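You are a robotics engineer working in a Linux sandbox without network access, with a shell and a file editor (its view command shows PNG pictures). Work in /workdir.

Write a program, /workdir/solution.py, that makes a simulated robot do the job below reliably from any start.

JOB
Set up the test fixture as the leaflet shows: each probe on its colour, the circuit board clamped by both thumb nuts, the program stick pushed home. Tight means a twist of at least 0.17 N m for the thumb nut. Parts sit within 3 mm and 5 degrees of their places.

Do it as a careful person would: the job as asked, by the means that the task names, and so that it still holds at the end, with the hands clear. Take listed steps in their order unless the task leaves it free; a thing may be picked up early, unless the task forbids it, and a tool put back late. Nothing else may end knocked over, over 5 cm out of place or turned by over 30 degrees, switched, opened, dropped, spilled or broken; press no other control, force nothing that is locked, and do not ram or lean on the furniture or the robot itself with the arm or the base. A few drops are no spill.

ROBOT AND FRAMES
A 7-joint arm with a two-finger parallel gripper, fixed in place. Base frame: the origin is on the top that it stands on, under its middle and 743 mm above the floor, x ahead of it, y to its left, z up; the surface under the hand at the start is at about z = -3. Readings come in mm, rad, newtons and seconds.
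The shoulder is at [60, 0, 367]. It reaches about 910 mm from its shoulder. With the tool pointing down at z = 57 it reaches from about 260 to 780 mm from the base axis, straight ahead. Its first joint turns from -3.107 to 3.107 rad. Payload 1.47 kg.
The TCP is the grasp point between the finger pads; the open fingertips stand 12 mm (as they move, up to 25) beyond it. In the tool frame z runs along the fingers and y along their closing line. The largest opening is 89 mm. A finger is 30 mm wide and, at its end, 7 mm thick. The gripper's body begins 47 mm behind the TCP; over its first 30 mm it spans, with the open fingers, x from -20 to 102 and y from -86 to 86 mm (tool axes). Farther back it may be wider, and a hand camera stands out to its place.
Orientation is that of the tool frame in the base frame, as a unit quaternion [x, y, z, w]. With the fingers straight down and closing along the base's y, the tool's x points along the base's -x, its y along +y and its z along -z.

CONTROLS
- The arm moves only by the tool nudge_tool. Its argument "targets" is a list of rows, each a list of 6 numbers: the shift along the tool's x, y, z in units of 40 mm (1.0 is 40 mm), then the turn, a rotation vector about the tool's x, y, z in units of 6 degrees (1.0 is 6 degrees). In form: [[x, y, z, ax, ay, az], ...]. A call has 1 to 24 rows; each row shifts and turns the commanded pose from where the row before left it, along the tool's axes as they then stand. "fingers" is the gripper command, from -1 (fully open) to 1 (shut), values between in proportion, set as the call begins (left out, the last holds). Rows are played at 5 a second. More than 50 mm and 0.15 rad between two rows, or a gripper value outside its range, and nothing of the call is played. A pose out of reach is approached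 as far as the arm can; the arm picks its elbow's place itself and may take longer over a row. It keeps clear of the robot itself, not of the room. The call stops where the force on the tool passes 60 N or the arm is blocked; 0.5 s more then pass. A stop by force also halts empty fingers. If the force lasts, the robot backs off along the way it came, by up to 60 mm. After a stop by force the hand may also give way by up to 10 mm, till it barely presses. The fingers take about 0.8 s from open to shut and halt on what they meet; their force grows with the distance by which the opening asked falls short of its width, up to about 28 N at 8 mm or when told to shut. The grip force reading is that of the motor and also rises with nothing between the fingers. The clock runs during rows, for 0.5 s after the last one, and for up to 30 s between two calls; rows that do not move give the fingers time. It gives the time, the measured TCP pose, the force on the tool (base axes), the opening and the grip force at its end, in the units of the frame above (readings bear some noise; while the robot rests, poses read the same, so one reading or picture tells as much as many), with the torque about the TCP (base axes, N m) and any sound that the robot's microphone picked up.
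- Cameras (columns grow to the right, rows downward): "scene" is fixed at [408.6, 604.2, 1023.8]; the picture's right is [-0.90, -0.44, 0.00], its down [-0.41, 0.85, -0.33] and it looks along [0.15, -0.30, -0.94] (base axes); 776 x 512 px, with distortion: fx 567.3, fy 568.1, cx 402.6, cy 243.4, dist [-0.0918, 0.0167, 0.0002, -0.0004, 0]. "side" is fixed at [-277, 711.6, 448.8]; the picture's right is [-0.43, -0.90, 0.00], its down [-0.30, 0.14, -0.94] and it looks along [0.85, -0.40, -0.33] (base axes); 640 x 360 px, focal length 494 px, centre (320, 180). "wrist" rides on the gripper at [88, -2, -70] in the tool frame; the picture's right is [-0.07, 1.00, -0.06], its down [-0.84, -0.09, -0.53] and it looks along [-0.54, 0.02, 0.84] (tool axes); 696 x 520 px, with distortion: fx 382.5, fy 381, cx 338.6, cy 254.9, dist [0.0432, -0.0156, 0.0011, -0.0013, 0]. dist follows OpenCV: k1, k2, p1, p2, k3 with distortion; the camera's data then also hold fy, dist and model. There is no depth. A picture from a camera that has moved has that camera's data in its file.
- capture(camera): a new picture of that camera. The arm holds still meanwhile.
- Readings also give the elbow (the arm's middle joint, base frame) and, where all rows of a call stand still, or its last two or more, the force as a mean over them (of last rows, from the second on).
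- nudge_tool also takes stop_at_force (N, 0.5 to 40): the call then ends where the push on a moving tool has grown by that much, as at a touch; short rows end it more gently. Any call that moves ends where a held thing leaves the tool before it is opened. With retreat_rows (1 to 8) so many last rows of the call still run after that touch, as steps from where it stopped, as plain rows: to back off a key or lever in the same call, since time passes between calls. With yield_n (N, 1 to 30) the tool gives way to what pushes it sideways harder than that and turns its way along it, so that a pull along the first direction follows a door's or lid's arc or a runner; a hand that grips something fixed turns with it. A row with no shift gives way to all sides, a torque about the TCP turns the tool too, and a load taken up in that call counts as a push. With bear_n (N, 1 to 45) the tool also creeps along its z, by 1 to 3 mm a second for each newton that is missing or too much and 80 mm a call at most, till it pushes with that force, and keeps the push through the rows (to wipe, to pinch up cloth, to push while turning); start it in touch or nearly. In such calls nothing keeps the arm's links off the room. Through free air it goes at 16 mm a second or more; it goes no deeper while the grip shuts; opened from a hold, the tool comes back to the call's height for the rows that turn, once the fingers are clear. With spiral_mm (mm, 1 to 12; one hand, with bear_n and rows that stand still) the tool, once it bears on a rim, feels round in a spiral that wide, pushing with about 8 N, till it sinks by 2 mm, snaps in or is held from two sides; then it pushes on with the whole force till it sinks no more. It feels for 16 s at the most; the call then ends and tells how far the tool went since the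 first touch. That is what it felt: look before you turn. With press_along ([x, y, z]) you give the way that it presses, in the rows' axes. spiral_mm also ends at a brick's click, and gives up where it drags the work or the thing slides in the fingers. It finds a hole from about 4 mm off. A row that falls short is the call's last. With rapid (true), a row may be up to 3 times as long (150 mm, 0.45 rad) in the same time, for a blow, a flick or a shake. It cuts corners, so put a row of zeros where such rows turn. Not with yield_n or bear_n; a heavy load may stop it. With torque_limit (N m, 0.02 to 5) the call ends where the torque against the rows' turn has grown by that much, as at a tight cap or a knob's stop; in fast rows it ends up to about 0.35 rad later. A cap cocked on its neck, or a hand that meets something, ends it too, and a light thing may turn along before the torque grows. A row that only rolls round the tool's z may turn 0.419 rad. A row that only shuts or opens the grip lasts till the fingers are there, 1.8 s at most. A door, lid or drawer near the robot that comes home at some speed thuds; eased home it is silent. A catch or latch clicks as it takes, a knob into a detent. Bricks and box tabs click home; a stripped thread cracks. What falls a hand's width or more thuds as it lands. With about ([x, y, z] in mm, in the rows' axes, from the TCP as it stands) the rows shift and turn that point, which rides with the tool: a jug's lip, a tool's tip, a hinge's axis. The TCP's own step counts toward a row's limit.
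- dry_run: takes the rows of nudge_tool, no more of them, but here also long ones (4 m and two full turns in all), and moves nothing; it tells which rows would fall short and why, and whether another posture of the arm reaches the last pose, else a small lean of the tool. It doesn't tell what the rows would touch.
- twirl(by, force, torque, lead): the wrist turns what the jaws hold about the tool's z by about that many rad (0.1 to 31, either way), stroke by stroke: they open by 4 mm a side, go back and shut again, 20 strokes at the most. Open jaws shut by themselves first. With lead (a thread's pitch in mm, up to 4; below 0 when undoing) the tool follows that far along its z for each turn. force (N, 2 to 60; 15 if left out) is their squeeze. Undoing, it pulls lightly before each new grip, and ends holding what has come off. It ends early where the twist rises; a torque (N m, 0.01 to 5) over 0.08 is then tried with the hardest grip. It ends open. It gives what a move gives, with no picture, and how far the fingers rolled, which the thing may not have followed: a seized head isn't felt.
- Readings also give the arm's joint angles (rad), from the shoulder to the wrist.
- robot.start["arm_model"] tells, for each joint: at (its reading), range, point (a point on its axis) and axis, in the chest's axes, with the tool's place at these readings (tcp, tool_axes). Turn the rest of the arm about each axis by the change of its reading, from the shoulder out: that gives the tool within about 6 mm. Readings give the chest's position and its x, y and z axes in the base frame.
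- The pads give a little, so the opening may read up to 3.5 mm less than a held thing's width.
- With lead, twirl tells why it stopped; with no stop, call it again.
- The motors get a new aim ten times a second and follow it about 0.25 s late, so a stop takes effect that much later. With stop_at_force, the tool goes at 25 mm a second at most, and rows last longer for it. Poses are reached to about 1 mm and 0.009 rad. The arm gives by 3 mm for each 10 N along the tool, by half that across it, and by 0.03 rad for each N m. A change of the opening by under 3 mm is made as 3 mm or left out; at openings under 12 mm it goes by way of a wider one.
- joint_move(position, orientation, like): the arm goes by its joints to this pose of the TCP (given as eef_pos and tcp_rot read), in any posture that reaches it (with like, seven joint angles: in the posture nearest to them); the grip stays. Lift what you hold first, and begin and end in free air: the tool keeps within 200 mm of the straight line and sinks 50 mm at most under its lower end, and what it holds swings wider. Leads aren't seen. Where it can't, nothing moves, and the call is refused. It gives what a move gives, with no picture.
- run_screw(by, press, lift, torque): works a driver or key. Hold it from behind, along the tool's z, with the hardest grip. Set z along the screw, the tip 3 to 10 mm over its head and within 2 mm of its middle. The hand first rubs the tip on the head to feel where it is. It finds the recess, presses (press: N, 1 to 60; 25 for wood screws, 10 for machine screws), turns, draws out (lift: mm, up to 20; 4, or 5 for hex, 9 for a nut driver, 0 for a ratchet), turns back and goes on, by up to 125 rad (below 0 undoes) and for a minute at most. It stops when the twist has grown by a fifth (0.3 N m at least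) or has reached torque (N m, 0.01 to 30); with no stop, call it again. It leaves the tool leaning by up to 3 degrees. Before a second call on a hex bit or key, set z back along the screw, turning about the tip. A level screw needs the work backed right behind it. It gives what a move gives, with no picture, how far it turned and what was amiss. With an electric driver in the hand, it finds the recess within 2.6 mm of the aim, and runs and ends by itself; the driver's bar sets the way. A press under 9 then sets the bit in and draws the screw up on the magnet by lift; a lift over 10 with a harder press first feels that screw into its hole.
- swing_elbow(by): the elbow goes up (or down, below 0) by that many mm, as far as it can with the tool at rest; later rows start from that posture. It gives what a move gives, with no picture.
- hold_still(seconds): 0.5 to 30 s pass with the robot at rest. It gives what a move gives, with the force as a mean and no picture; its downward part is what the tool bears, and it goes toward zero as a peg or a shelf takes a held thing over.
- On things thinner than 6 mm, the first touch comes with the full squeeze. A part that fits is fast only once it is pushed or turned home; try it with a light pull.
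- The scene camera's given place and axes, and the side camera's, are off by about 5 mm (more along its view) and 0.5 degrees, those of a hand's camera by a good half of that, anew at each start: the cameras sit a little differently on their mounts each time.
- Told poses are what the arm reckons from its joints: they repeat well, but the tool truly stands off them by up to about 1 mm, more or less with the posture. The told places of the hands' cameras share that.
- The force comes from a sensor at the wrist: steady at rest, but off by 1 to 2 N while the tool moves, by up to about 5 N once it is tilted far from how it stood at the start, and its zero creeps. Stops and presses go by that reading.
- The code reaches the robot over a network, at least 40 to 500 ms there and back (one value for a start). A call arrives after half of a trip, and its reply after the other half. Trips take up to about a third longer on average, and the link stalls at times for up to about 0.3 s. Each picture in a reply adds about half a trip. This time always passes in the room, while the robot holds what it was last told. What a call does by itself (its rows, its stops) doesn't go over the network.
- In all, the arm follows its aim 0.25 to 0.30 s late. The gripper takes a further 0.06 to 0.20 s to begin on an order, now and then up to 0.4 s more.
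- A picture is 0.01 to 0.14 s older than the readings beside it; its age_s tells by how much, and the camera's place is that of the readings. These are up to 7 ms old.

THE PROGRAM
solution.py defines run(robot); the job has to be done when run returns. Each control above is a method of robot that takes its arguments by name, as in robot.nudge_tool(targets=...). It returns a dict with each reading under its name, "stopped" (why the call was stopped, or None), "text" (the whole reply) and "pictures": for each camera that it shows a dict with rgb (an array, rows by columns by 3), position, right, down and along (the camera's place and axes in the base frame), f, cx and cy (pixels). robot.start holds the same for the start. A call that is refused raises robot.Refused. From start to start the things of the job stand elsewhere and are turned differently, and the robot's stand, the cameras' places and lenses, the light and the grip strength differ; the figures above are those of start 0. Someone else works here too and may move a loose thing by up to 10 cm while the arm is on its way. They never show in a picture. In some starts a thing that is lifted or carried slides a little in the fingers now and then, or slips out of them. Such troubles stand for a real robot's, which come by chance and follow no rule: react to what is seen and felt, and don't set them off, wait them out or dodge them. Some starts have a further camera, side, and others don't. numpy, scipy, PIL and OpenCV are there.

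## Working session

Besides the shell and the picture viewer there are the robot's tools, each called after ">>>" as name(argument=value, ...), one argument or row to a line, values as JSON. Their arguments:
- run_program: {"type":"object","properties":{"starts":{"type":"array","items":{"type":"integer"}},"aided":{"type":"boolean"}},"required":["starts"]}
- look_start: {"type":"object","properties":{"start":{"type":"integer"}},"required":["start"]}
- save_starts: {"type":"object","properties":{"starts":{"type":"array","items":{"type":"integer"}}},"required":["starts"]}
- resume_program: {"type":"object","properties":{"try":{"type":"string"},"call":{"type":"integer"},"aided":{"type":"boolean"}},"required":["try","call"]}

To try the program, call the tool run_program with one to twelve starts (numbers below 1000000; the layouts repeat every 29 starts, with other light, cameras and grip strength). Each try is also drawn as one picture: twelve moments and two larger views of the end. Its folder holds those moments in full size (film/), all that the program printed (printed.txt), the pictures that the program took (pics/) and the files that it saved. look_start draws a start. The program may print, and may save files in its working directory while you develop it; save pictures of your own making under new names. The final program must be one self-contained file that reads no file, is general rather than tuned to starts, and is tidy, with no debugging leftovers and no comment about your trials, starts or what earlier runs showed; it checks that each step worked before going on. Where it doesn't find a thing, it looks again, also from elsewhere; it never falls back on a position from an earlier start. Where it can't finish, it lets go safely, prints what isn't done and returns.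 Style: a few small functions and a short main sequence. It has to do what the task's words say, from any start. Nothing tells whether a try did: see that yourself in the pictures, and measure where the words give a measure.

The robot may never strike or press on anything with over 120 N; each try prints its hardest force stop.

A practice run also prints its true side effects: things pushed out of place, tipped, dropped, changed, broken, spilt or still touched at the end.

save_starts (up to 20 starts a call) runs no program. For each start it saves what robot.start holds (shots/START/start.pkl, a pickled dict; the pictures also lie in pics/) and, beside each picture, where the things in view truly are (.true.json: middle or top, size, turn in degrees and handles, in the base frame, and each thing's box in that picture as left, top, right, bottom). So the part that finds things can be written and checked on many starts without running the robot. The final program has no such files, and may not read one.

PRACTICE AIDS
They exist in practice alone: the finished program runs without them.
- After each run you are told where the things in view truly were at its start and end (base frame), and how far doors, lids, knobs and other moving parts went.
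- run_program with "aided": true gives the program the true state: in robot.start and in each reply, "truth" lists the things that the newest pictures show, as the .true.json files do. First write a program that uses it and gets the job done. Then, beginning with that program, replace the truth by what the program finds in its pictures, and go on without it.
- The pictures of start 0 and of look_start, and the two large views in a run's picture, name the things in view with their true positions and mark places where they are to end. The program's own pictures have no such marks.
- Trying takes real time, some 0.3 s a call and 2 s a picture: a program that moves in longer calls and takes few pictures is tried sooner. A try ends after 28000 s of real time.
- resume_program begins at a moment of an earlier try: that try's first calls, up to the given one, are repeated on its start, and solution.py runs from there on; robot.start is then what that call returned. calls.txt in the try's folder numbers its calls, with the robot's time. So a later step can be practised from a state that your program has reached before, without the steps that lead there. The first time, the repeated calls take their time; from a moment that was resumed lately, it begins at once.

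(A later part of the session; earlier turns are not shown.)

```bash
cd /workdir && ls && wc -l src/*.py dev/*.py && cat src/10_geom.py src/20_parts.py
```

```text
__pycache__
dev
pics
runs
shots
solution.py
src
start0
tmp
   166 src/10_geom.py
    89 src/20_parts.py
   239 src/30_vision.py
   221 src/40_arm.py
   191 src/45_plan.py
   143 src/50_bench.py
   214 src/55_find.py
    83 src/58_choose.py
   159 src/60_work.py
   201 src/65_steps.py
    51 dev/base0.py
    33 dev/det.py
    37 dev/env.py
    42 dev/exp3.py
    21 dev/exp4.py
     5 dev/exp5.py
    20 dev/exp6.py
    36 dev/exp7.py
    17 dev/exp8.py
    40 dev/hook.py
    26 dev/lay.py
    22 dev/lg.py
    22 dev/m2.py
    24 dev/m3.py
    17 dev/m4.py
    49 dev/meas.py
     8 dev/mont.py
    12 dev/names.py
    24 dev/old.py
    24 dev/pl.py
    10 dev/sh.py
     9 dev/sub.py
     7 dev/trk.py
  2262 total
"""Sets up the coil board test fixture in the order of its leaflet.

Lengths are mm, angles degrees unless named otherwise, and poses 4 x 4 matrices.
The fixture's frame lies on its top between the studs: x to the right, y away from its label.
"""
import copy
import itertools
from collections import namedtuple
from contextlib import suppress
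from dataclasses import dataclass, replace
from functools import cached_property, lru_cache

import cv2
import numpy as np
from numpy.linalg import inv, norm
from scipy import ndimage
from scipy.optimize import least_squares
from scipy.spatial.transform import Rotation

# ---------------------------------------------------------------- geometry

UP = np.array([0.0, 0.0, 1.0])


def pose(position=(0, 0, 0), heading=0.0, tilt=0.0, roll=0.0):
    """A pose whose x axis points to `heading` and is raised by `tilt`."""
    matrix = np.eye(4)
    matrix[:3, :3] = Rotation.from_euler("ZYX", [heading, -tilt, roll], degrees=True).as_matrix()
    matrix[:3, 3] = position
    return matrix


def twist(steps):
    """Poses from rows of a shift and a rotation vector."""
    steps = np.asarray(steps, float)
    matrix = np.tile(np.eye(4), steps.shape[:-1] + (1, 1))
    matrix[..., :3, :3] = Rotation.from_rotvec(steps[..., 3:], degrees=True).as_matrix()
    matrix[..., :3, 3] = steps[..., :3]
    return matrix


def untwist(matrix):
    return np.r_[matrix[:3, 3], Rotation.from_matrix(matrix[:3, :3]).as_rotvec(degrees=True)]


def shifted(matrix, shift):
    result = matrix.copy()
    result[..., :3, 3] += shift
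    return result


def carry(matrix, points):
    """Points taken through one pose or a stack of poses."""
    points = np.asarray(points, float)
    if points.ndim == 1:
        return matrix[..., :3, :3] @ points + matrix[..., :3, 3]
    return points @ np.swapaxes(matrix[..., :3, :3], -1, -2) + matrix[..., None, :3, 3]


def unit(vectors):
    return vectors / (norm(vectors, axis=-1, keepdims=True) + 1e-12)


def wrap(angle):
    return (angle + 180) % 360 - 180


def heading_of(matrix):
    return np.degrees(np.arctan2(matrix[..., 1, 0], matrix[..., 0, 0]))


def lean_of(matrix):
    """The angle between a pose's z axis and the vertical."""
    return np.degrees(np.arccos(np.clip(matrix[..., 2, 2], -1, 1)))


def circle(radius, x=0.0, y=0.0):
    angles = np.linspace(0, 2 * np.pi, 4 * int(np.clip(radius + 0.5, 2, 9)), endpoint=False)
    return np.c_[x + radius * np.cos(angles), y + radius * np.sin(angles)]


def rectangle(length, width, x=0.0, y=0.0):
    return np.array([[1, 1], [-1, 1], [-1, -1], [1, -1]]) * [length / 2, width / 2] + [x, y]


def rim(outline, z):
    """Points along a circle or rectangle at height z, with their tangents."""
    following = np.roll(outline, -1, 0)
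    if len(outline) > 4:
        points, tangents = outline, following - np.roll(outline, 1, 0)
    else:
        sides = [(a, b - a, int(2 * norm(b - a) ** 0.5)) for a, b in zip(outline, following)]
        points = np.vstack([a + np.linspace(0.08, 0.92, n)[:, None] * d for a, d, n in sides])
        tangents = np.vstack([np.tile(d, (n, 1)) for _, d, n in sides])
    return np.c_[points, np.full(len(points), z)], np.c_[unit(tangents), np.zeros(len(points))]


class Solid:
    """A convex outline drawn up from one height to another."""

    def __init__(self, outline, low, high):
        self.outline, self.low, self.high = outline, low, high
        along = unit(np.roll(outline, -1, 0) - outline)
        outward = np.c_[along[:, 1], -along[:, 0]]
        self.normals = np.vstack([np.c_[outward, np.zeros(len(outward))], UP, -UP])
        self.offsets = np.r_[(outward * outline).sum(1), high, -low]
        self.corners = np.vstack([np.c_[outline, np.full(len(outline), z)] for z in (low, high)])
        self.centre, self.size = self.corners.mean(0), np.ptp(self.corners, axis=0)

    def hides(self, points, eye, grow=-0.15):
        """Which of the lines from the points to the eye pass through this solid."""
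        room = self.offsets + grow - points @ self.normals.T
        rate = (eye - points) @ self.normals.T + 1e-9
        enter = np.where(rate < 0, room / rate, 0).max(1)
        leave = np.where(rate > 0, room / rate, 1).min(1)
        return enter < leave

    def flanks(self, eye):
        """Points on the upright edges, which for a cylinder depend on the eye."""
        feet = self.outline
        if len(feet) > 4:
            centre = feet.mean(0)
            radius, toward = norm(feet[0] - centre), eye[:2] - centre
            near = min(radius / (norm(toward) + 1e-9), 1)
            across = unit(toward[::-1] * [1, -1]) * np.sqrt(1 - near ** 2)
            feet = centre + radius * (near * unit(toward) + np.array([across, -across]))
        heights = np.linspace(self.low, self.high, 2 + int(2 * (self.high - self.low) ** 0.5))[1:-1]
        points = np.array([[*foot, z] for foot in feet for z in heights])
        return points, np.tile(UP, (len(points), 1))

    def skin(self, spacing):
        """Points on the walls and the upper end, about `spacing` apart."""
        ring = np.vstack([np.linspace(a, b, int(np.ceil(norm(b - a) / spacing)), endpoint=False)
                          for a, b in zip(self.outline, np.roll(self.outline, -1, 0))])
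        layers = [(1, z) for z in np.linspace(self.low, self.high, 2 + int(self.size[2] / spacing))]
        layers += [(scale, self.high) for scale in np.arange(1, 0, -2 * spacing / min(self.size[:2]))[1:]]
        return np.vstack([np.c_[self.centre[:2] + scale * (ring - self.centre[:2]), np.full(len(ring), z)]
                          for scale, z in layers])


class Shape:
    """Solids, and marks (outline, height, +1 if facing up or -1) such as the rims of holes."""

    def __init__(self, solids, marks=()):
        self.solids, self.body = solids, solids[0]
        self.corners = np.vstack([solid.corners for solid in solids])
        loops = [(s.outline, z, 0) for s in solids for z in (s.low, s.high)] + list(marks)
        rims = [rim(outline, z) for outline, z, _ in loops]
        self.points, self.tangents = (np.vstack(side) for side in zip(*rims))
        self.facing = np.concatenate([np.full(len(r[0]), loop[2]) for r, loop in zip(rims, loops)])

    def edges(self, eye):
        """The edge points and tangents that show from the eye, in the shape's frame."""
        front = self.facing * (eye[2] - self.points[:, 2]) >= 0
        pieces = [(self.points[front], self.tangents[front])] + [s.flanks(eye) for s in self.solids]
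        points, tangents = (np.vstack(side) for side in zip(*pieces))
        shown = norm(np.cross(tangents, unit(eye - points)), axis=1) > 0.3
        for solid in self.solids:
            shown &= ~solid.hides(points, eye)
        return points[shown], tangents[shown]


def holes(circles, low, high):
    return [(outline, z, side) for outline in circles for z, side in ((low, -1), (high, 1))]


# ---------------------------------------------------------------- the kit

MAT, TABLE = -24.0, -36.0           # heights in the fixture's frame
RACK = MAT + 14
STUDS, STUD_TOP = [(-68, 0), (68, 0)], 57.0
RINGS = [(x, y) for y in (15, -15) for x in (-28, 0, 28)]
PIN_HOLES = [(-48, -19), (46, 9)]
SOCKET = (62, -53)
RACK_HOLES = [(x, y) for y in (25, -25) for x in (-69, -23, 23, 69)]
THREAD_START, NUT_SEAT, PITCH = 54.0, 46.6, 1.25
NUT_TORQUE = 0.26                   # N m, with a margin over the 0.17 that is asked for

FIXTURE = Shape(
    [Solid(rectangle(170, 106, 0, -13.7), -16, 0), Solid(rectangle(190, 116, 0, -13.7), MAT, -16)]
    + [Solid(circle(4, *stud), 0, STUD_TOP) for stud in STUDS],
    [(outline, 0, 1) for outline in [circle(8.85, *ring) for ring in RINGS]
     + [rectangle(100, 12, -25, -56.7), rectangle(14.6, 7.1, *SOCKET)]])


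# A solid that the jaws may close on, the heights down to which the fingers may reach there (best first),
# how far the jaws are turned from the part's y axis, and the cost of holding it so.
Handle = namedtuple("Handle", "solid lows turn cost", defaults=(0, 0))


@dataclass(eq=False)
class Kind:
    """A kind of part. Its frame has z up as it sits in the fixture."""
    name: str
    shape: Shape
    colour: tuple           # hue, its tolerance, least and greatest saturation
    symmetry: int           # how many equal turns about z leave it the same
    entry: float = 0        # height over its seat at which it meets its guides
    drop: float = 0         # height over its seat from which it may be let go
    handles: tuple = ()
    reversible: bool = False

    @property
    def width(self):
        return self.shape.body.size[1]

    @cached_property
    def turns(self):
        flips = [pose()] + [pose(2 * self.shape.body.centre, roll=180)] * self.reversible
        return np.array([flip @ pose(heading=360 * k / self.symmetry) for flip in flips for k in range(self.symmetry)])


def peg(name, colour, collar, radius, top):
    solids = [Solid(circle(collar), 0, 11.5), Solid(circle(2.75), -11.7, 0), Solid(circle(radius), 11.5, top)]
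    return Kind(name, Shape(solids), colour, 36, 12, 8, (Handle(0, (2, 4, -3, -6)),))


GREY, MAT_GREEN = (0, 180, 0, 0.2), (165, 28, 0.25, 1)
RED = peg("red probe", (358, 24, 0.3, 1), 5.75, 1.4, 17.7)
YELLOW = peg("yellow probe", (50, 24, 0.3, 1), 5.75, 1.4, 17.7)
BLUE = peg("blue probe", (218, 24, 0.3, 1), 5.75, 1.4, 17.7)
PIN = peg("locating pin", GREY, 5.55, 2.35, 25)
PEGS = (RED, YELLOW, BLUE, PIN)
SLEEVE = Kind("spacer sleeve", Shape([Solid(circle(8.75), 0, 13.7)], holes([circle(4.4)], 0, 13.7)),
              GREY, 36, STUD_TOP, 35, (Handle(0, (2.5, 6, -8, -16)),), True)
PLATE = Kind("carrier plate",
             Shape([Solid(rectangle(162, 56), 0, 5)],
                   holes([circle(4.55, *at) for at in STUDS] + [circle(3.05, *at) for at in PIN_HOLES]
                         + [circle(2.85, *at) for at in RINGS], 0, 5)),
             (50, 180, 0, 0.5), 1, STUD_TOP - 14, 0, (Handle(0, (-7, -3, 0.7)),))
BOARD = Kind("circuit board",
             Shape([Solid(rectangle(112, 52), 0, 1.6), Solid(rectangle(16, 20, -46.5, 12.6), 1.6, 12.6)],
                   holes([circle(2.95, *at) for at in PIN_HOLES], 0, 1.6)
                   + [(circle(20.5), 2.2, 1), (circle(18.2), 3.5, 1), (circle(8.6), 3.5, 1),
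                      (rectangle(10, 10, 46.5, -14.5), 2.8, 1)]),
             (125, 40, 0.1, 1), 1, 8, 5, (Handle(0, (-2.8,)), Handle(1, (3.5,), 0, 9), Handle(1, (3.5,), 90, 9)))
BRIDGE = Kind("clamp bridge",
              Shape([Solid(rectangle(162, 24), 16, 26)] + [Solid(rectangle(10, 22, x), 0, 16) for x in (-29, 29)],
                    holes([circle(4.55, *at) for at in STUDS], 16, 26)),
              (215, 25, 0.25, 1), 2, STUD_TOP - 36.6, 0, (Handle(0, (7, 12, 17)),))
NUT = Kind("thumb nut", Shape([Solid(circle(12.6), 2.3, 14.7), Solid(circle(7), 0, 2.3)], [(circle(4.7), 14.7, 1)]),
           GREY, 36, STUD_TOP - THREAD_START, 0, (Handle(0, (3, -3)),))
STICK = Kind("program stick", Shape([Solid(rectangle(11.4, 19.4), 0, 33), Solid(rectangle(4.4, 11.5), -9.6, 0)]),
             (272, 30, 0.2, 1), 2, 10, 0, (Handle(0, (2, 6, 12, 22, -18)), Handle(0, (2, 6, 12, 22, -18), 90, 1)))
SLABS = (PLATE, BOARD, BRIDGE)
PEG_RACK = Kind("rack", Shape([Solid(rectangle(176, 86), 0, RACK - MAT)]), GREY, 2)
HOLDER = Kind("stick holder", Shape([Solid(rectangle(42, 32), 0, 13)], [(rectangle(14, 6.5), 13, 1)]), GREY, 2)

MAT_SLAB = Shape([Solid(rectangle(691, 291), TABLE, MAT)])
RESTS = Shape([Solid(rectangle(10, 40, x, 75), MAT, MAT + 12) for x in (-275, -195)]
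              + [Solid(rectangle(10, 36, x, 85), MAT, MAT + 12) for x in (205, 265)])       # in the mat's frame
LEAFLET = Shape([Solid(rectangle(460, 200 - 0.4 * z, 0, 100 + 0.2 * z), 0, z + 10) for z in range(0, 350, 10)])
STAND = Shape([Solid(rectangle(275, 360, 10, 50), 0, 100), Solid(circle(175), 0, 20)])
```

```bash
cd /workdir && cat src/30_vision.py src/40_arm.py
```

```text
# ---------------------------------------------------------------- pictures

def fingertip(width):
    """How far the fingertips stand beyond the TCP at this opening."""
    return np.sqrt(54.7 ** 2 - (width / 2 - 9) ** 2) - 29.7


def finger_solids(width):
    """The stepped fingers in the tool's frame."""
    tip = fingertip(width)
    steps = [(30, 7, 0, 17), (30, 14, 17, 39), (32, 26, 39, 62)]
    return [Solid(rectangle(wide, thick, 0, side * (width + thick) / 2), tip - far, tip - near)
            for wide, thick, near, far in steps for side in (-1, 1)]


def sample(image, pixels):
    flat = pixels.reshape(-1, pixels.shape[-2], 2).astype(np.float32)
    values = cv2.remap(image, flat, None, cv2.INTER_LINEAR, borderMode=cv2.BORDER_REPLICATE)
    return values.reshape(pixels.shape[:-1] + image.shape[2:])


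def edge_field(tones, knee):
    """Edge strength from 0 to 1 as a vector at twice the angle of the edge's normal."""
    dx = cv2.Scharr(tones, cv2.CV_32F, 1, 0, scale=1 / 32)
    dy = cv2.Scharr(tones, cv2.CV_32F, 0, 1, scale=1 / 32)
    xx, yy, xy = (dx * dx).sum(2), (dy * dy).sum(2), (dx * dy).sum(2)
    return np.dstack([xx - yy, 2 * xy]) / (xx + yy + knee * np.sqrt(xx + yy) + 0.1)[..., None]


def doubled(normals):
    x, y = normals[..., 0], normals[..., 1]
    return np.stack([x * x - y * y, 2 * x * y], -1)


class View:
    """An undistorted picture with its camera's pose and, from the wrist, the hand's."""

    def __init__(self, picture, correction=np.eye(4), mount=None, width=0.0, white=(1, 1, 1)):
        self.white = np.float32(white)
        self.focus = np.array([picture["f"], picture.get("fy", picture["f"])])
        self.centre = np.array([picture["cx"], picture["cy"]])
        self.size = np.array(picture["rgb"].shape[1::-1])
        self.lens = np.vstack([np.c_[np.diag(self.focus), self.centre], UP])
        source, _ = cv2.initUndistortRectifyMap(
            self.lens, np.array(picture.get("dist", [0.0] * 5), float), None, self.lens,
            tuple(self.size.tolist()), cv2.CV_32FC2)
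        self.rgb = cv2.remap(np.ascontiguousarray(picture["rgb"], np.uint8), source, None,
                             cv2.INTER_CUBIC, borderMode=cv2.BORDER_REPLICATE)
        self.framed = np.pad(((source > 3) & (source < self.size - 4)).all(2)[3:-3, 3:-3], 3).astype(np.uint8)
        axes = np.c_[picture["right"], picture["down"], picture["along"]]
        self.told = twist(np.r_[picture["position"], Rotation.from_matrix(axes).as_rotvec(degrees=True)])
        self.eye = self.told @ correction
        self.tool = None if mount is None else self.told @ inv(mount)
        self.fingers = [] if mount is None else finger_solids(width)
        self.load = []      # the shape and pose of what the hand holds

    def bare(self):
        """This view with the held part no longer counted as hiding anything."""
        view = copy.copy(self)
        view.load = []
        return view

    @cached_property
    def smooth(self):
        return cv2.GaussianBlur(self.rgb / self.white, (0, 0), 0.7)

    @cached_property
    def tones(self):
        """The picture with its dark tones spread out."""
        return 16 * np.sqrt(self.smooth + 4)

    @cached_property
    def field(self):
        return cv2.GaussianBlur(edge_field(self.tones, 5), (0, 0), 0.8)

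    @cached_property
    def open_area(self):
        """The pixels that the fingers leave free."""
        mask = self.framed.copy()
        for solid in self.fingers:
            corners = self.project(carry(self.tool, solid.corners))
            cv2.fillConvexPoly(mask, cv2.convexHull(corners.astype(np.int32)), 0)
        return cv2.erode(mask, np.ones((9, 9), np.uint8))

    def project(self, points):
        local = (points - self.eye[:3, 3]) @ self.eye[:3, :3]
        return local[..., :2] / np.maximum(local[..., 2:], 1) * self.focus + self.centre

    def ground(self, pixels, height):
        """Where the rays through the pixels meet a level plane."""
        rays = np.c_[(pixels - self.centre) / self.focus, np.ones(len(pixels))] @ self.eye[:3, :3].T
        return self.eye[:3, 3] + rays * (height - self.eye[2, 3]) / np.minimum(rays[:, 2:], -0.01)

    def outline(self, shape, place, others=()):
        """The visible edge points of a shape (in its frame) and their normals in the picture."""
        points, tangents = shape.edges(carry(inv(place), self.eye[:3, 3]))
        world = carry(place, points)
        pixels = self.project(world)
        shown = sample(self.framed, pixels) > 0
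        low, high = pixels.min(0, initial=np.inf), pixels.max(0, initial=-np.inf)
        others = [*others, *self.load]
        boxes = [self.project(carry(at, other.corners)) for other, at in others]
        for solids, at in [(self.fingers, self.tool)] + [
                (other.solids, at) for (other, at), box in zip(others, boxes)
                if (box.min(0) < high).all() and (box.max(0) > low).all()]:
            for solid in solids:
                shown &= ~solid.hides(carry(inv(at), world), carry(inv(at), self.eye[:3, 3]), 0.3)
        along = unit(self.project(carry(place, points + 0.1 * tangents)) - pixels)
        return points[shown], along[shown, ::-1] * [1, -1]

    def nearest_edges(self, pixels, normals, reach):
        """The edge that each pixel finds along its normal, and a weight for its strength."""
        steps = np.arange(-reach - 1, reach + 1.01, 0.25)
        profile = sample(self.tones, pixels + steps[:, None, None] * normals)
        slope, steps = norm(profile[8:] - profile[:-8], axis=2) / 2, steps[4:-4]
        peaks = slope * (slope >= ndimage.maximum_filter1d(slope, 5, axis=0))
        peaks[[0, -1]] = 0
        best = (np.sqrt(peaks) * np.exp(-(steps[:, None] / reach) ** 2)).argmax(0)
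        strength = peaks[best, np.arange(len(pixels))]
        return pixels + steps[best, None] * normals, strength ** 2 / (strength ** 2 + 9)


def agreement(views, outlines, places):
    """How well the pictures' edges bear out an outline at each of several poses, up to 1."""
    total, count = np.zeros(len(places)), 0
    for view, (points, normals) in zip(views, outlines):
        if len(points):
            found = sample(view.field, view.project(carry(places, points)))
            total += (found * doubled(normals)).sum((1, 2))
            count += len(points)
    return total / max(count, 25)


def varied(place, steps, axes):
    """A pose shifted and turned about its own origin, along the axes of another frame."""
    frame = shifted(axes, place[:3, 3] - axes[:3, 3])
    return frame @ twist(steps) @ inv(frame) @ place


def search(shape, views, place, spread, axes=np.eye(4), others=(), rounds=4, tries=700):
    """The best of many random poses round a guess, in narrowing rounds."""
    random = np.random.default_rng(0)
    for level in range(rounds):
        outlines = [view.outline(shape, place, others) for view in views]
        steps = random.normal(size=(tries, 6)) * spread * 0.55 ** level
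        steps[0] = 0
        places = varied(place, steps, axes)
        scores = agreement(views, outlines, places)
        place = places[scores.argmax()]
    return place, scores.max()


def refine(shape, views, place_in, spread, others=(), reaches=(4, 3, 2, 2)):
    """The parameters that lay a shape, posed by place_in(parameters, view), on the edges."""
    spread = np.asarray(spread, float)
    scaled = np.zeros(len(spread))

    def misfit(trial):
        return np.concatenate([0.5 * trial] + [
            weights * ((view.project(carry(place_in(trial * spread, view), points)) - found) * normals).sum(1)
            for view, points, normals, found, weights in matches])

    for reach in reaches:
        matches = []
        for view in views:
            place = place_in(scaled * spread, view)
            points, normals = view.outline(shape, place, others)
            if len(points):
                pixels = view.project(carry(place, points))
                found, weights = view.nearest_edges(pixels, normals, reach)
                weights = weights / (1 + (norm(found - pixels, axis=1) * 3 / reach) ** 2)
                matches.append((view, points, normals, found, 0.6 * np.sqrt(weights)))
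        here = misfit(scaled)
        slopes = np.array([misfit(scaled + 0.01 * step) - here for step in np.eye(len(spread))]).T / 0.01
        scaled = scaled - np.linalg.lstsq(slopes, here, rcond=None)[0]
    return scaled * spread


def fit(shape, views, place, spread, axes=np.eye(4), others=()):
    """A pose that is right within a few pixels made exact, and its agreement."""
    step = refine(shape, views, lambda trial, _: varied(place, trial, axes), spread, others)
    place = varied(place, step, axes)
    return place, agreement(views, [view.outline(shape, place, others) for view in views], place[None])[0]


class Chart:
    """A level grid, x to the right and y downward, on which pictures are laid out."""

    def __init__(self, frame, low, high, cell=1.0):
        self.frame, self.low, self.cell = frame, np.array(low, float), cell
        self.ticks = [np.arange(a, b, cell) for a, b in zip(low, high)]

    @cached_property
    def cells(self):
        return np.dstack(np.meshgrid(*self.ticks))

    def index(self, points):
        return (points[..., :2] - self.low) / self.cell

    def heights(self, bodies):
        """For each cell, the top of the highest body there."""
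        tops = np.full([len(ticks) for ticks in self.ticks[::-1]], TABLE, np.float32)
        solids = [carry(inv(self.frame) @ place, solid.corners) for shape, place in bodies for solid in shape.solids]
        for corners in sorted(solids, key=lambda points: points[:, 2].max()):
            hull = cv2.convexHull(np.rint(8 * self.index(corners)).astype(np.int32))
            cv2.fillConvexPoly(tops, hull, corners[:, 2].max(), shift=3)
        return tops

    def layer(self, view, image, height):
        """One view's image as it falls on a plane, and where it is valid."""
        plane = (inv(view.eye) @ self.frame @ pose([*self.low, height]))[:3, [0, 1, 3]] * [self.cell, self.cell, 1]
        image, valid = (cv2.warpPerspective(source, view.lens @ plane, self.cells.shape[1::-1],
                                            flags=cv2.INTER_LINEAR | cv2.WARP_INVERSE_MAP,
                                            borderMode=cv2.BORDER_REPLICATE) for source in (image, view.open_area))
        return image, (valid > 0) & (self.index(self.cells) @ plane[2, :2] + plane[2, 2] > 0)

    def edges(self, views, height):
        """The edges that the views agree on at this height."""
        total, count = 0, 0
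        for view in views:
            tones, valid = self.layer(view, view.tones, height)
            total, count = total + edge_field(tones, 5) * valid[..., None], count + valid
        return (total / np.maximum(count, 1.3)[..., None]).astype(np.float32)

    def match(self, edges, points, tangents, headings):
        """For each cell, the best agreement of an outline centred there, and its heading."""
        half = int(norm(points, axis=1).max() / self.cell) + 2
        best, turn = np.full(edges.shape[:2], -1.0), np.zeros(edges.shape[:2])
        for heading in headings:
            at = np.rint(carry(pose(heading=heading), points) / self.cell).astype(int) + half
            kernel = np.zeros((2 * half + 1, 2 * half + 1, 2), np.float32)
            np.add.at(kernel, (at[:, 1], at[:, 0]), -doubled(carry(pose(heading=heading), tangents)))
            score = sum(cv2.filter2D(edges[..., k], -1, kernel[..., k] / len(points),
                                     borderType=cv2.BORDER_CONSTANT) for k in (0, 1))
            turn[score > best] = heading
            best = np.maximum(best, score)
        return best, turn


# ---------------------------------------------------------------- the arm

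SHOULDER = np.array([60.0, 0.0, 367.0])
OPEN = 88.8
ROW_UNITS = np.array([40, 40, 40, 6, 6, 6])


class Setback(Exception):
    """A step did not work out and has to be taken again."""


class Lost(Setback):
    """A thing is not where it was thought to be."""


class Blocked(Setback):
    """The arm cannot get to a pose."""


def azimuth(points):
    return np.degrees(np.arctan2(points[..., 1], points[..., 0] - SHOULDER[0]))


def hand(position, heading, tilt=0.0):
    """A pose of the tool: fingers down, its camera toward `heading`, fingertips leaning that way."""
    return pose(position, heading, tilt, 180)


def polar(tool):
    """Radius, azimuth, height, heading relative to the azimuth, tilt and roll of a tool pose."""
    at = tool[:3, 3]
    heading, pitch, roll = Rotation.from_matrix(tool[:3, :3] * [1, -1, -1]).as_euler("ZYX", degrees=True)
    return np.array([norm((at - SHOULDER)[:2]), azimuth(at), at[2], wrap(heading - azimuth(at)), -pitch, roll])


def stations(start, end):
    """A few poses round the arm's base from one to another, which keep the wrist off its stops."""
    first, change = polar(start), polar(end) - polar(start)
    count = 1 + int(max(norm(change[[0, 2]]) / 200, abs(change[3]) / 120, abs(change[4]) / 60))
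    return [pose(carry(pose([SHOULDER[0], 0, z], around), [radius, 0, 0]), around + heading, tilt, 180 + roll)
            for radius, around, z, heading, tilt, roll in np.linspace(first, first + change, count + 1)[1:]]


def line(start, end, step):
    change = untwist(inv(start) @ end)
    count = 1 + int(max(norm(change[:3]) / step, norm(change[3:]) / 7))
    return list(start @ twist(np.outer(np.arange(1, count + 1) / count, change)))


def strain(tools):
    """A rough cost that rises toward the limits of the arm's reach and joints, infinite beyond."""
    along = tools[..., :3, 2]
    flange = tools[..., :3, 3] - 247 * along
    outward = unit((flange - SHOULDER) * [1, 1, 0])
    wrist = flange - 76 * unit(outward - (outward * along).sum(-1, keepdims=True) * along)
    span, radius = norm(wrist - SHOULDER, axis=-1), norm((flange - SHOULDER)[..., :2], axis=-1)
    turned = np.abs(wrap(heading_of(tools) - azimuth(flange)))
    cost = (np.maximum(span - 615, 0) / 15) ** 2 + (np.maximum(215 - radius, 0) / 30) ** 2
    cost = cost + (np.maximum(turned - 135, 0) / 20) ** 2 + turned / 400
    cost = cost + 4 * np.cross(outward, along)[..., 2] ** 2 + 20 * tools[..., 2, 1] ** 2
    cost = cost + (np.maximum(125 - lean_of(tools), 0) / 12) ** 2
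    return np.where((span > 655) | (radius < 140), np.inf, cost)


class Chain:
    """The arm's kinematics, with joint angles in radians."""

    def __init__(self, start):
        model = start["arm_model"]
        self.at, self.axes, self.points = (np.array(model[key]) for key in ("at", "axis", "point"))
        self.limits = (np.array(model["range"]) + [0.03, -0.03]).T
        self.chest, self.home = pose(start["chest position"]), pose(model["tcp"])
        self.chest[:3, :3], self.home[:3, :3] = np.transpose(start["chest axes"]), np.transpose(model["tool_axes"])

    def forward(self, joints):
        """The tool's pose and the joints' places, for one posture or a stack of them."""
        turns = (np.asarray(joints) - self.at)[..., None] * self.axes
        moves = np.tile(np.eye(4), turns.shape[:-1] + (1, 1))
        moves[..., :3, :3] = Rotation.from_rotvec(turns.reshape(-1, 3)).as_matrix().reshape(turns.shape + (3,))
        moves[..., :3, 3] = self.points - (moves[..., :3, :3] @ self.points[..., None])[..., 0]
        total, places = self.chest, []
        for index, point in enumerate(self.points):
            total = total @ moves[..., index, :, :]
            places.append(carry(total, point))
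        return total @ self.home, np.stack(places, -2)

    def solve(self, target, near=None):
        """The posture for a pose with the elbow up (or else near a given one), or None."""
        _, around, _, turned, tilt, _ = np.radians(polar(target))
        liked = np.array([around, 0.4, 0, 2.2, 0, 0.5 - tilt, -turned]) if near is None else np.array(near)
        weights = np.array([0.02, 0.02, 1.5, 0.02, 0.7, 0.02, 0.02]) if near is None else np.ones(7)

        def misfit(joints):
            error = inv(target) @ self.forward(joints)[0]
            turn = Rotation.from_matrix(error[..., :3, :3]).as_rotvec()
            return np.concatenate([error[..., :3, 3], 300 * turn, weights * (joints - liked)], -1)

        found = least_squares(misfit, np.clip(liked, *(self.limits + [[0.01], [-0.01]])),
                              lambda joints: (misfit(joints + 1e-5 * np.eye(7)) - misfit(joints)).T / 1e-5,
                              bounds=self.limits, max_nfev=80, ftol=1e-4)
        return found.x if norm(found.fun[:6]) < 0.5 and (abs(found.x[[2, 4]]) < [1.1, 1.7]).all() else None


class Arm:
    """Moves the tool to poses in the base frame and takes its pictures."""

    def __init__(self, robot):
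        self.robot, self.chain = robot, Chain(robot.start)
        self.load, self.held, self.grip = None, None, 0.0       # the held part's kind, pose and width
        self.zero = np.zeros(3)
        self.read(robot.start)
        self.aim = self.tool
        self.correction, self.white = np.eye(4), np.ones(3)
        self.mounts = [inv(self.tool) @ View(robot.start["pictures"]["wrist"]).told]
        self.mount = self.mounts[0]

    def read(self, reply):
        self.reply = reply
        self.tool = twist(np.r_[reply["eef_pos"], Rotation.from_quat(reply["tcp_rot"]).as_rotvec(degrees=True)])
        self.joints, self.width = np.array(reply["joint angles"]), reply["width"]
        self.force = np.array(reply.get("mean force", reply["wrist_force"])) - self.zero
        if self.load and self.width < self.grip - 2.5:
            name, self.load, self.aim = self.load.name, None, self.tool
            note("SLIP", reply["stopped"], self.tool[:3, 3])
            self.open_to(self.grip + 7)
            raise Lost(f"the {name} slipped out of the fingers")
        return reply["stopped"]

    def tare(self):
        self.zero, self.force = self.zero + self.force, np.zeros(3)

    @property
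    def height(self):
        return self.tool[2, 3]

    @property
    def camera(self):
        """The wrist camera's true pose in the tool's frame."""
        return self.mount @ self.correction

    def look(self):
        self.read(self.robot.hold_still(seconds=0.5))
        picture = self.robot.capture(camera="wrist")["pictures"]["wrist"]
        view = View(picture, self.correction, self.mount, self.width, self.white)
        if self.load:
            view.load = [(self.load.shape, view.tool @ self.held)]
        if len(self.mounts) < 20:
            self.mounts.append(inv(self.tool) @ view.told)
            self.mount = self.mount @ twist(np.median([untwist(inv(self.mount) @ m) for m in self.mounts], 0))
        return view

    def rows(self, path):
        return [(untwist(inv(a) @ b) / ROW_UNITS).round(6).tolist() for a, b in zip([self.aim] + path, path)]

    def follow(self, path, **options):
        """Plays a path and keeps track of the commanded pose; returns why it stopped, if it did."""
        for first in range(0, len(path), 24):
            piece = path[first:first + 24]
            stopped = self.read(self.robot.nudge_tool(targets=self.rows(piece), **options))
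            error = untwist(inv(piece[-1]) @ self.tool)
            if stopped or "bear_n" in options or norm(error) > 3.5:
                self.aim = self.tool
                return stopped or "fell short"
            self.aim = piece[-1] @ twist(0.25 * error)
        return None

    def go(self, target, step=30.0, **options):
        return self.follow(line(self.aim, target, step), **options)

    def rise(self, height, step=20.0, **options):
        return self.go(shifted(self.aim, height * UP), step, **options)

    def open_to(self, width):
        command = float(np.clip(1 - 2 * width / OPEN, -1, 1))
        self.read(self.robot.nudge_tool(targets=[[0.0] * 6], fingers=command))

    def press(self, floor, limit):
        """Pushes straight down in steps, to a height or else to a force; True at the height."""
        start = self.tool
        for _ in range(40):
            if self.height < floor + 0.5 or self.force[2] > limit:
                break
            sideways = 0.2 * self.force[:2] + 0.5 * (start - self.tool)[:2, 3]
            self.go(shifted(self.aim, [*sideways, -1.3 - limit / 40]))
        return self.height < floor + 0.5

    def relax(self):
        """Gives way until next to no force is left."""
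        for _ in range(8):
            if norm(self.force) > 3:
                self.go(shifted(self.aim, self.force * [0.1, 0.1, 0.3]))
        self.aim = self.tool

    def feel_round(self):
        """Feels in a small spiral for the hole under the held part."""
        self.follow([self.aim] * 4, bear_n=8, spiral_mm=2.5, press_along=(-self.aim[2, :3]).tolist())
        self.relax()

    def twirl(self, angle):
        """Screws on the nut between the jaws by up to `angle` rad; returns how far, and whether it is tight."""
        stopped = self.read(self.robot.twirl(by=min(angle, 31), lead=PITCH, torque=NUT_TORQUE, force=18)) or ""
        self.aim = self.tool
        note("twirl", self.reply["fingers rolled"], stopped[:40])
        if "nothing" in stopped:
            raise Lost("the thumb nut is not on its stud")
        return self.reply["fingers rolled"], "rose to the torque" in stopped

    def swing(self, target, joints):
        """Goes by the joints to a pose in free air; returns why it stopped, if it did."""
        try:
            stopped = self.read(self.robot.joint_move(
                position=target[:3, 3].tolist(), like=joints.tolist(),
                orientation=Rotation.from_matrix(target[:3, :3]).as_quat().tolist()))
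        except self.robot.Refused as refusal:
            note("refused", str(refusal)[:150], polar(self.tool), polar(target))
            return str(refusal)
        if stopped or abs(self.joints - joints).max() > 0.4: note("swung", stopped, self.joints, joints)
        self.aim = target if norm(untwist(inv(target) @ self.tool)) < 2.5 and not stopped else self.tool
        return stopped
```

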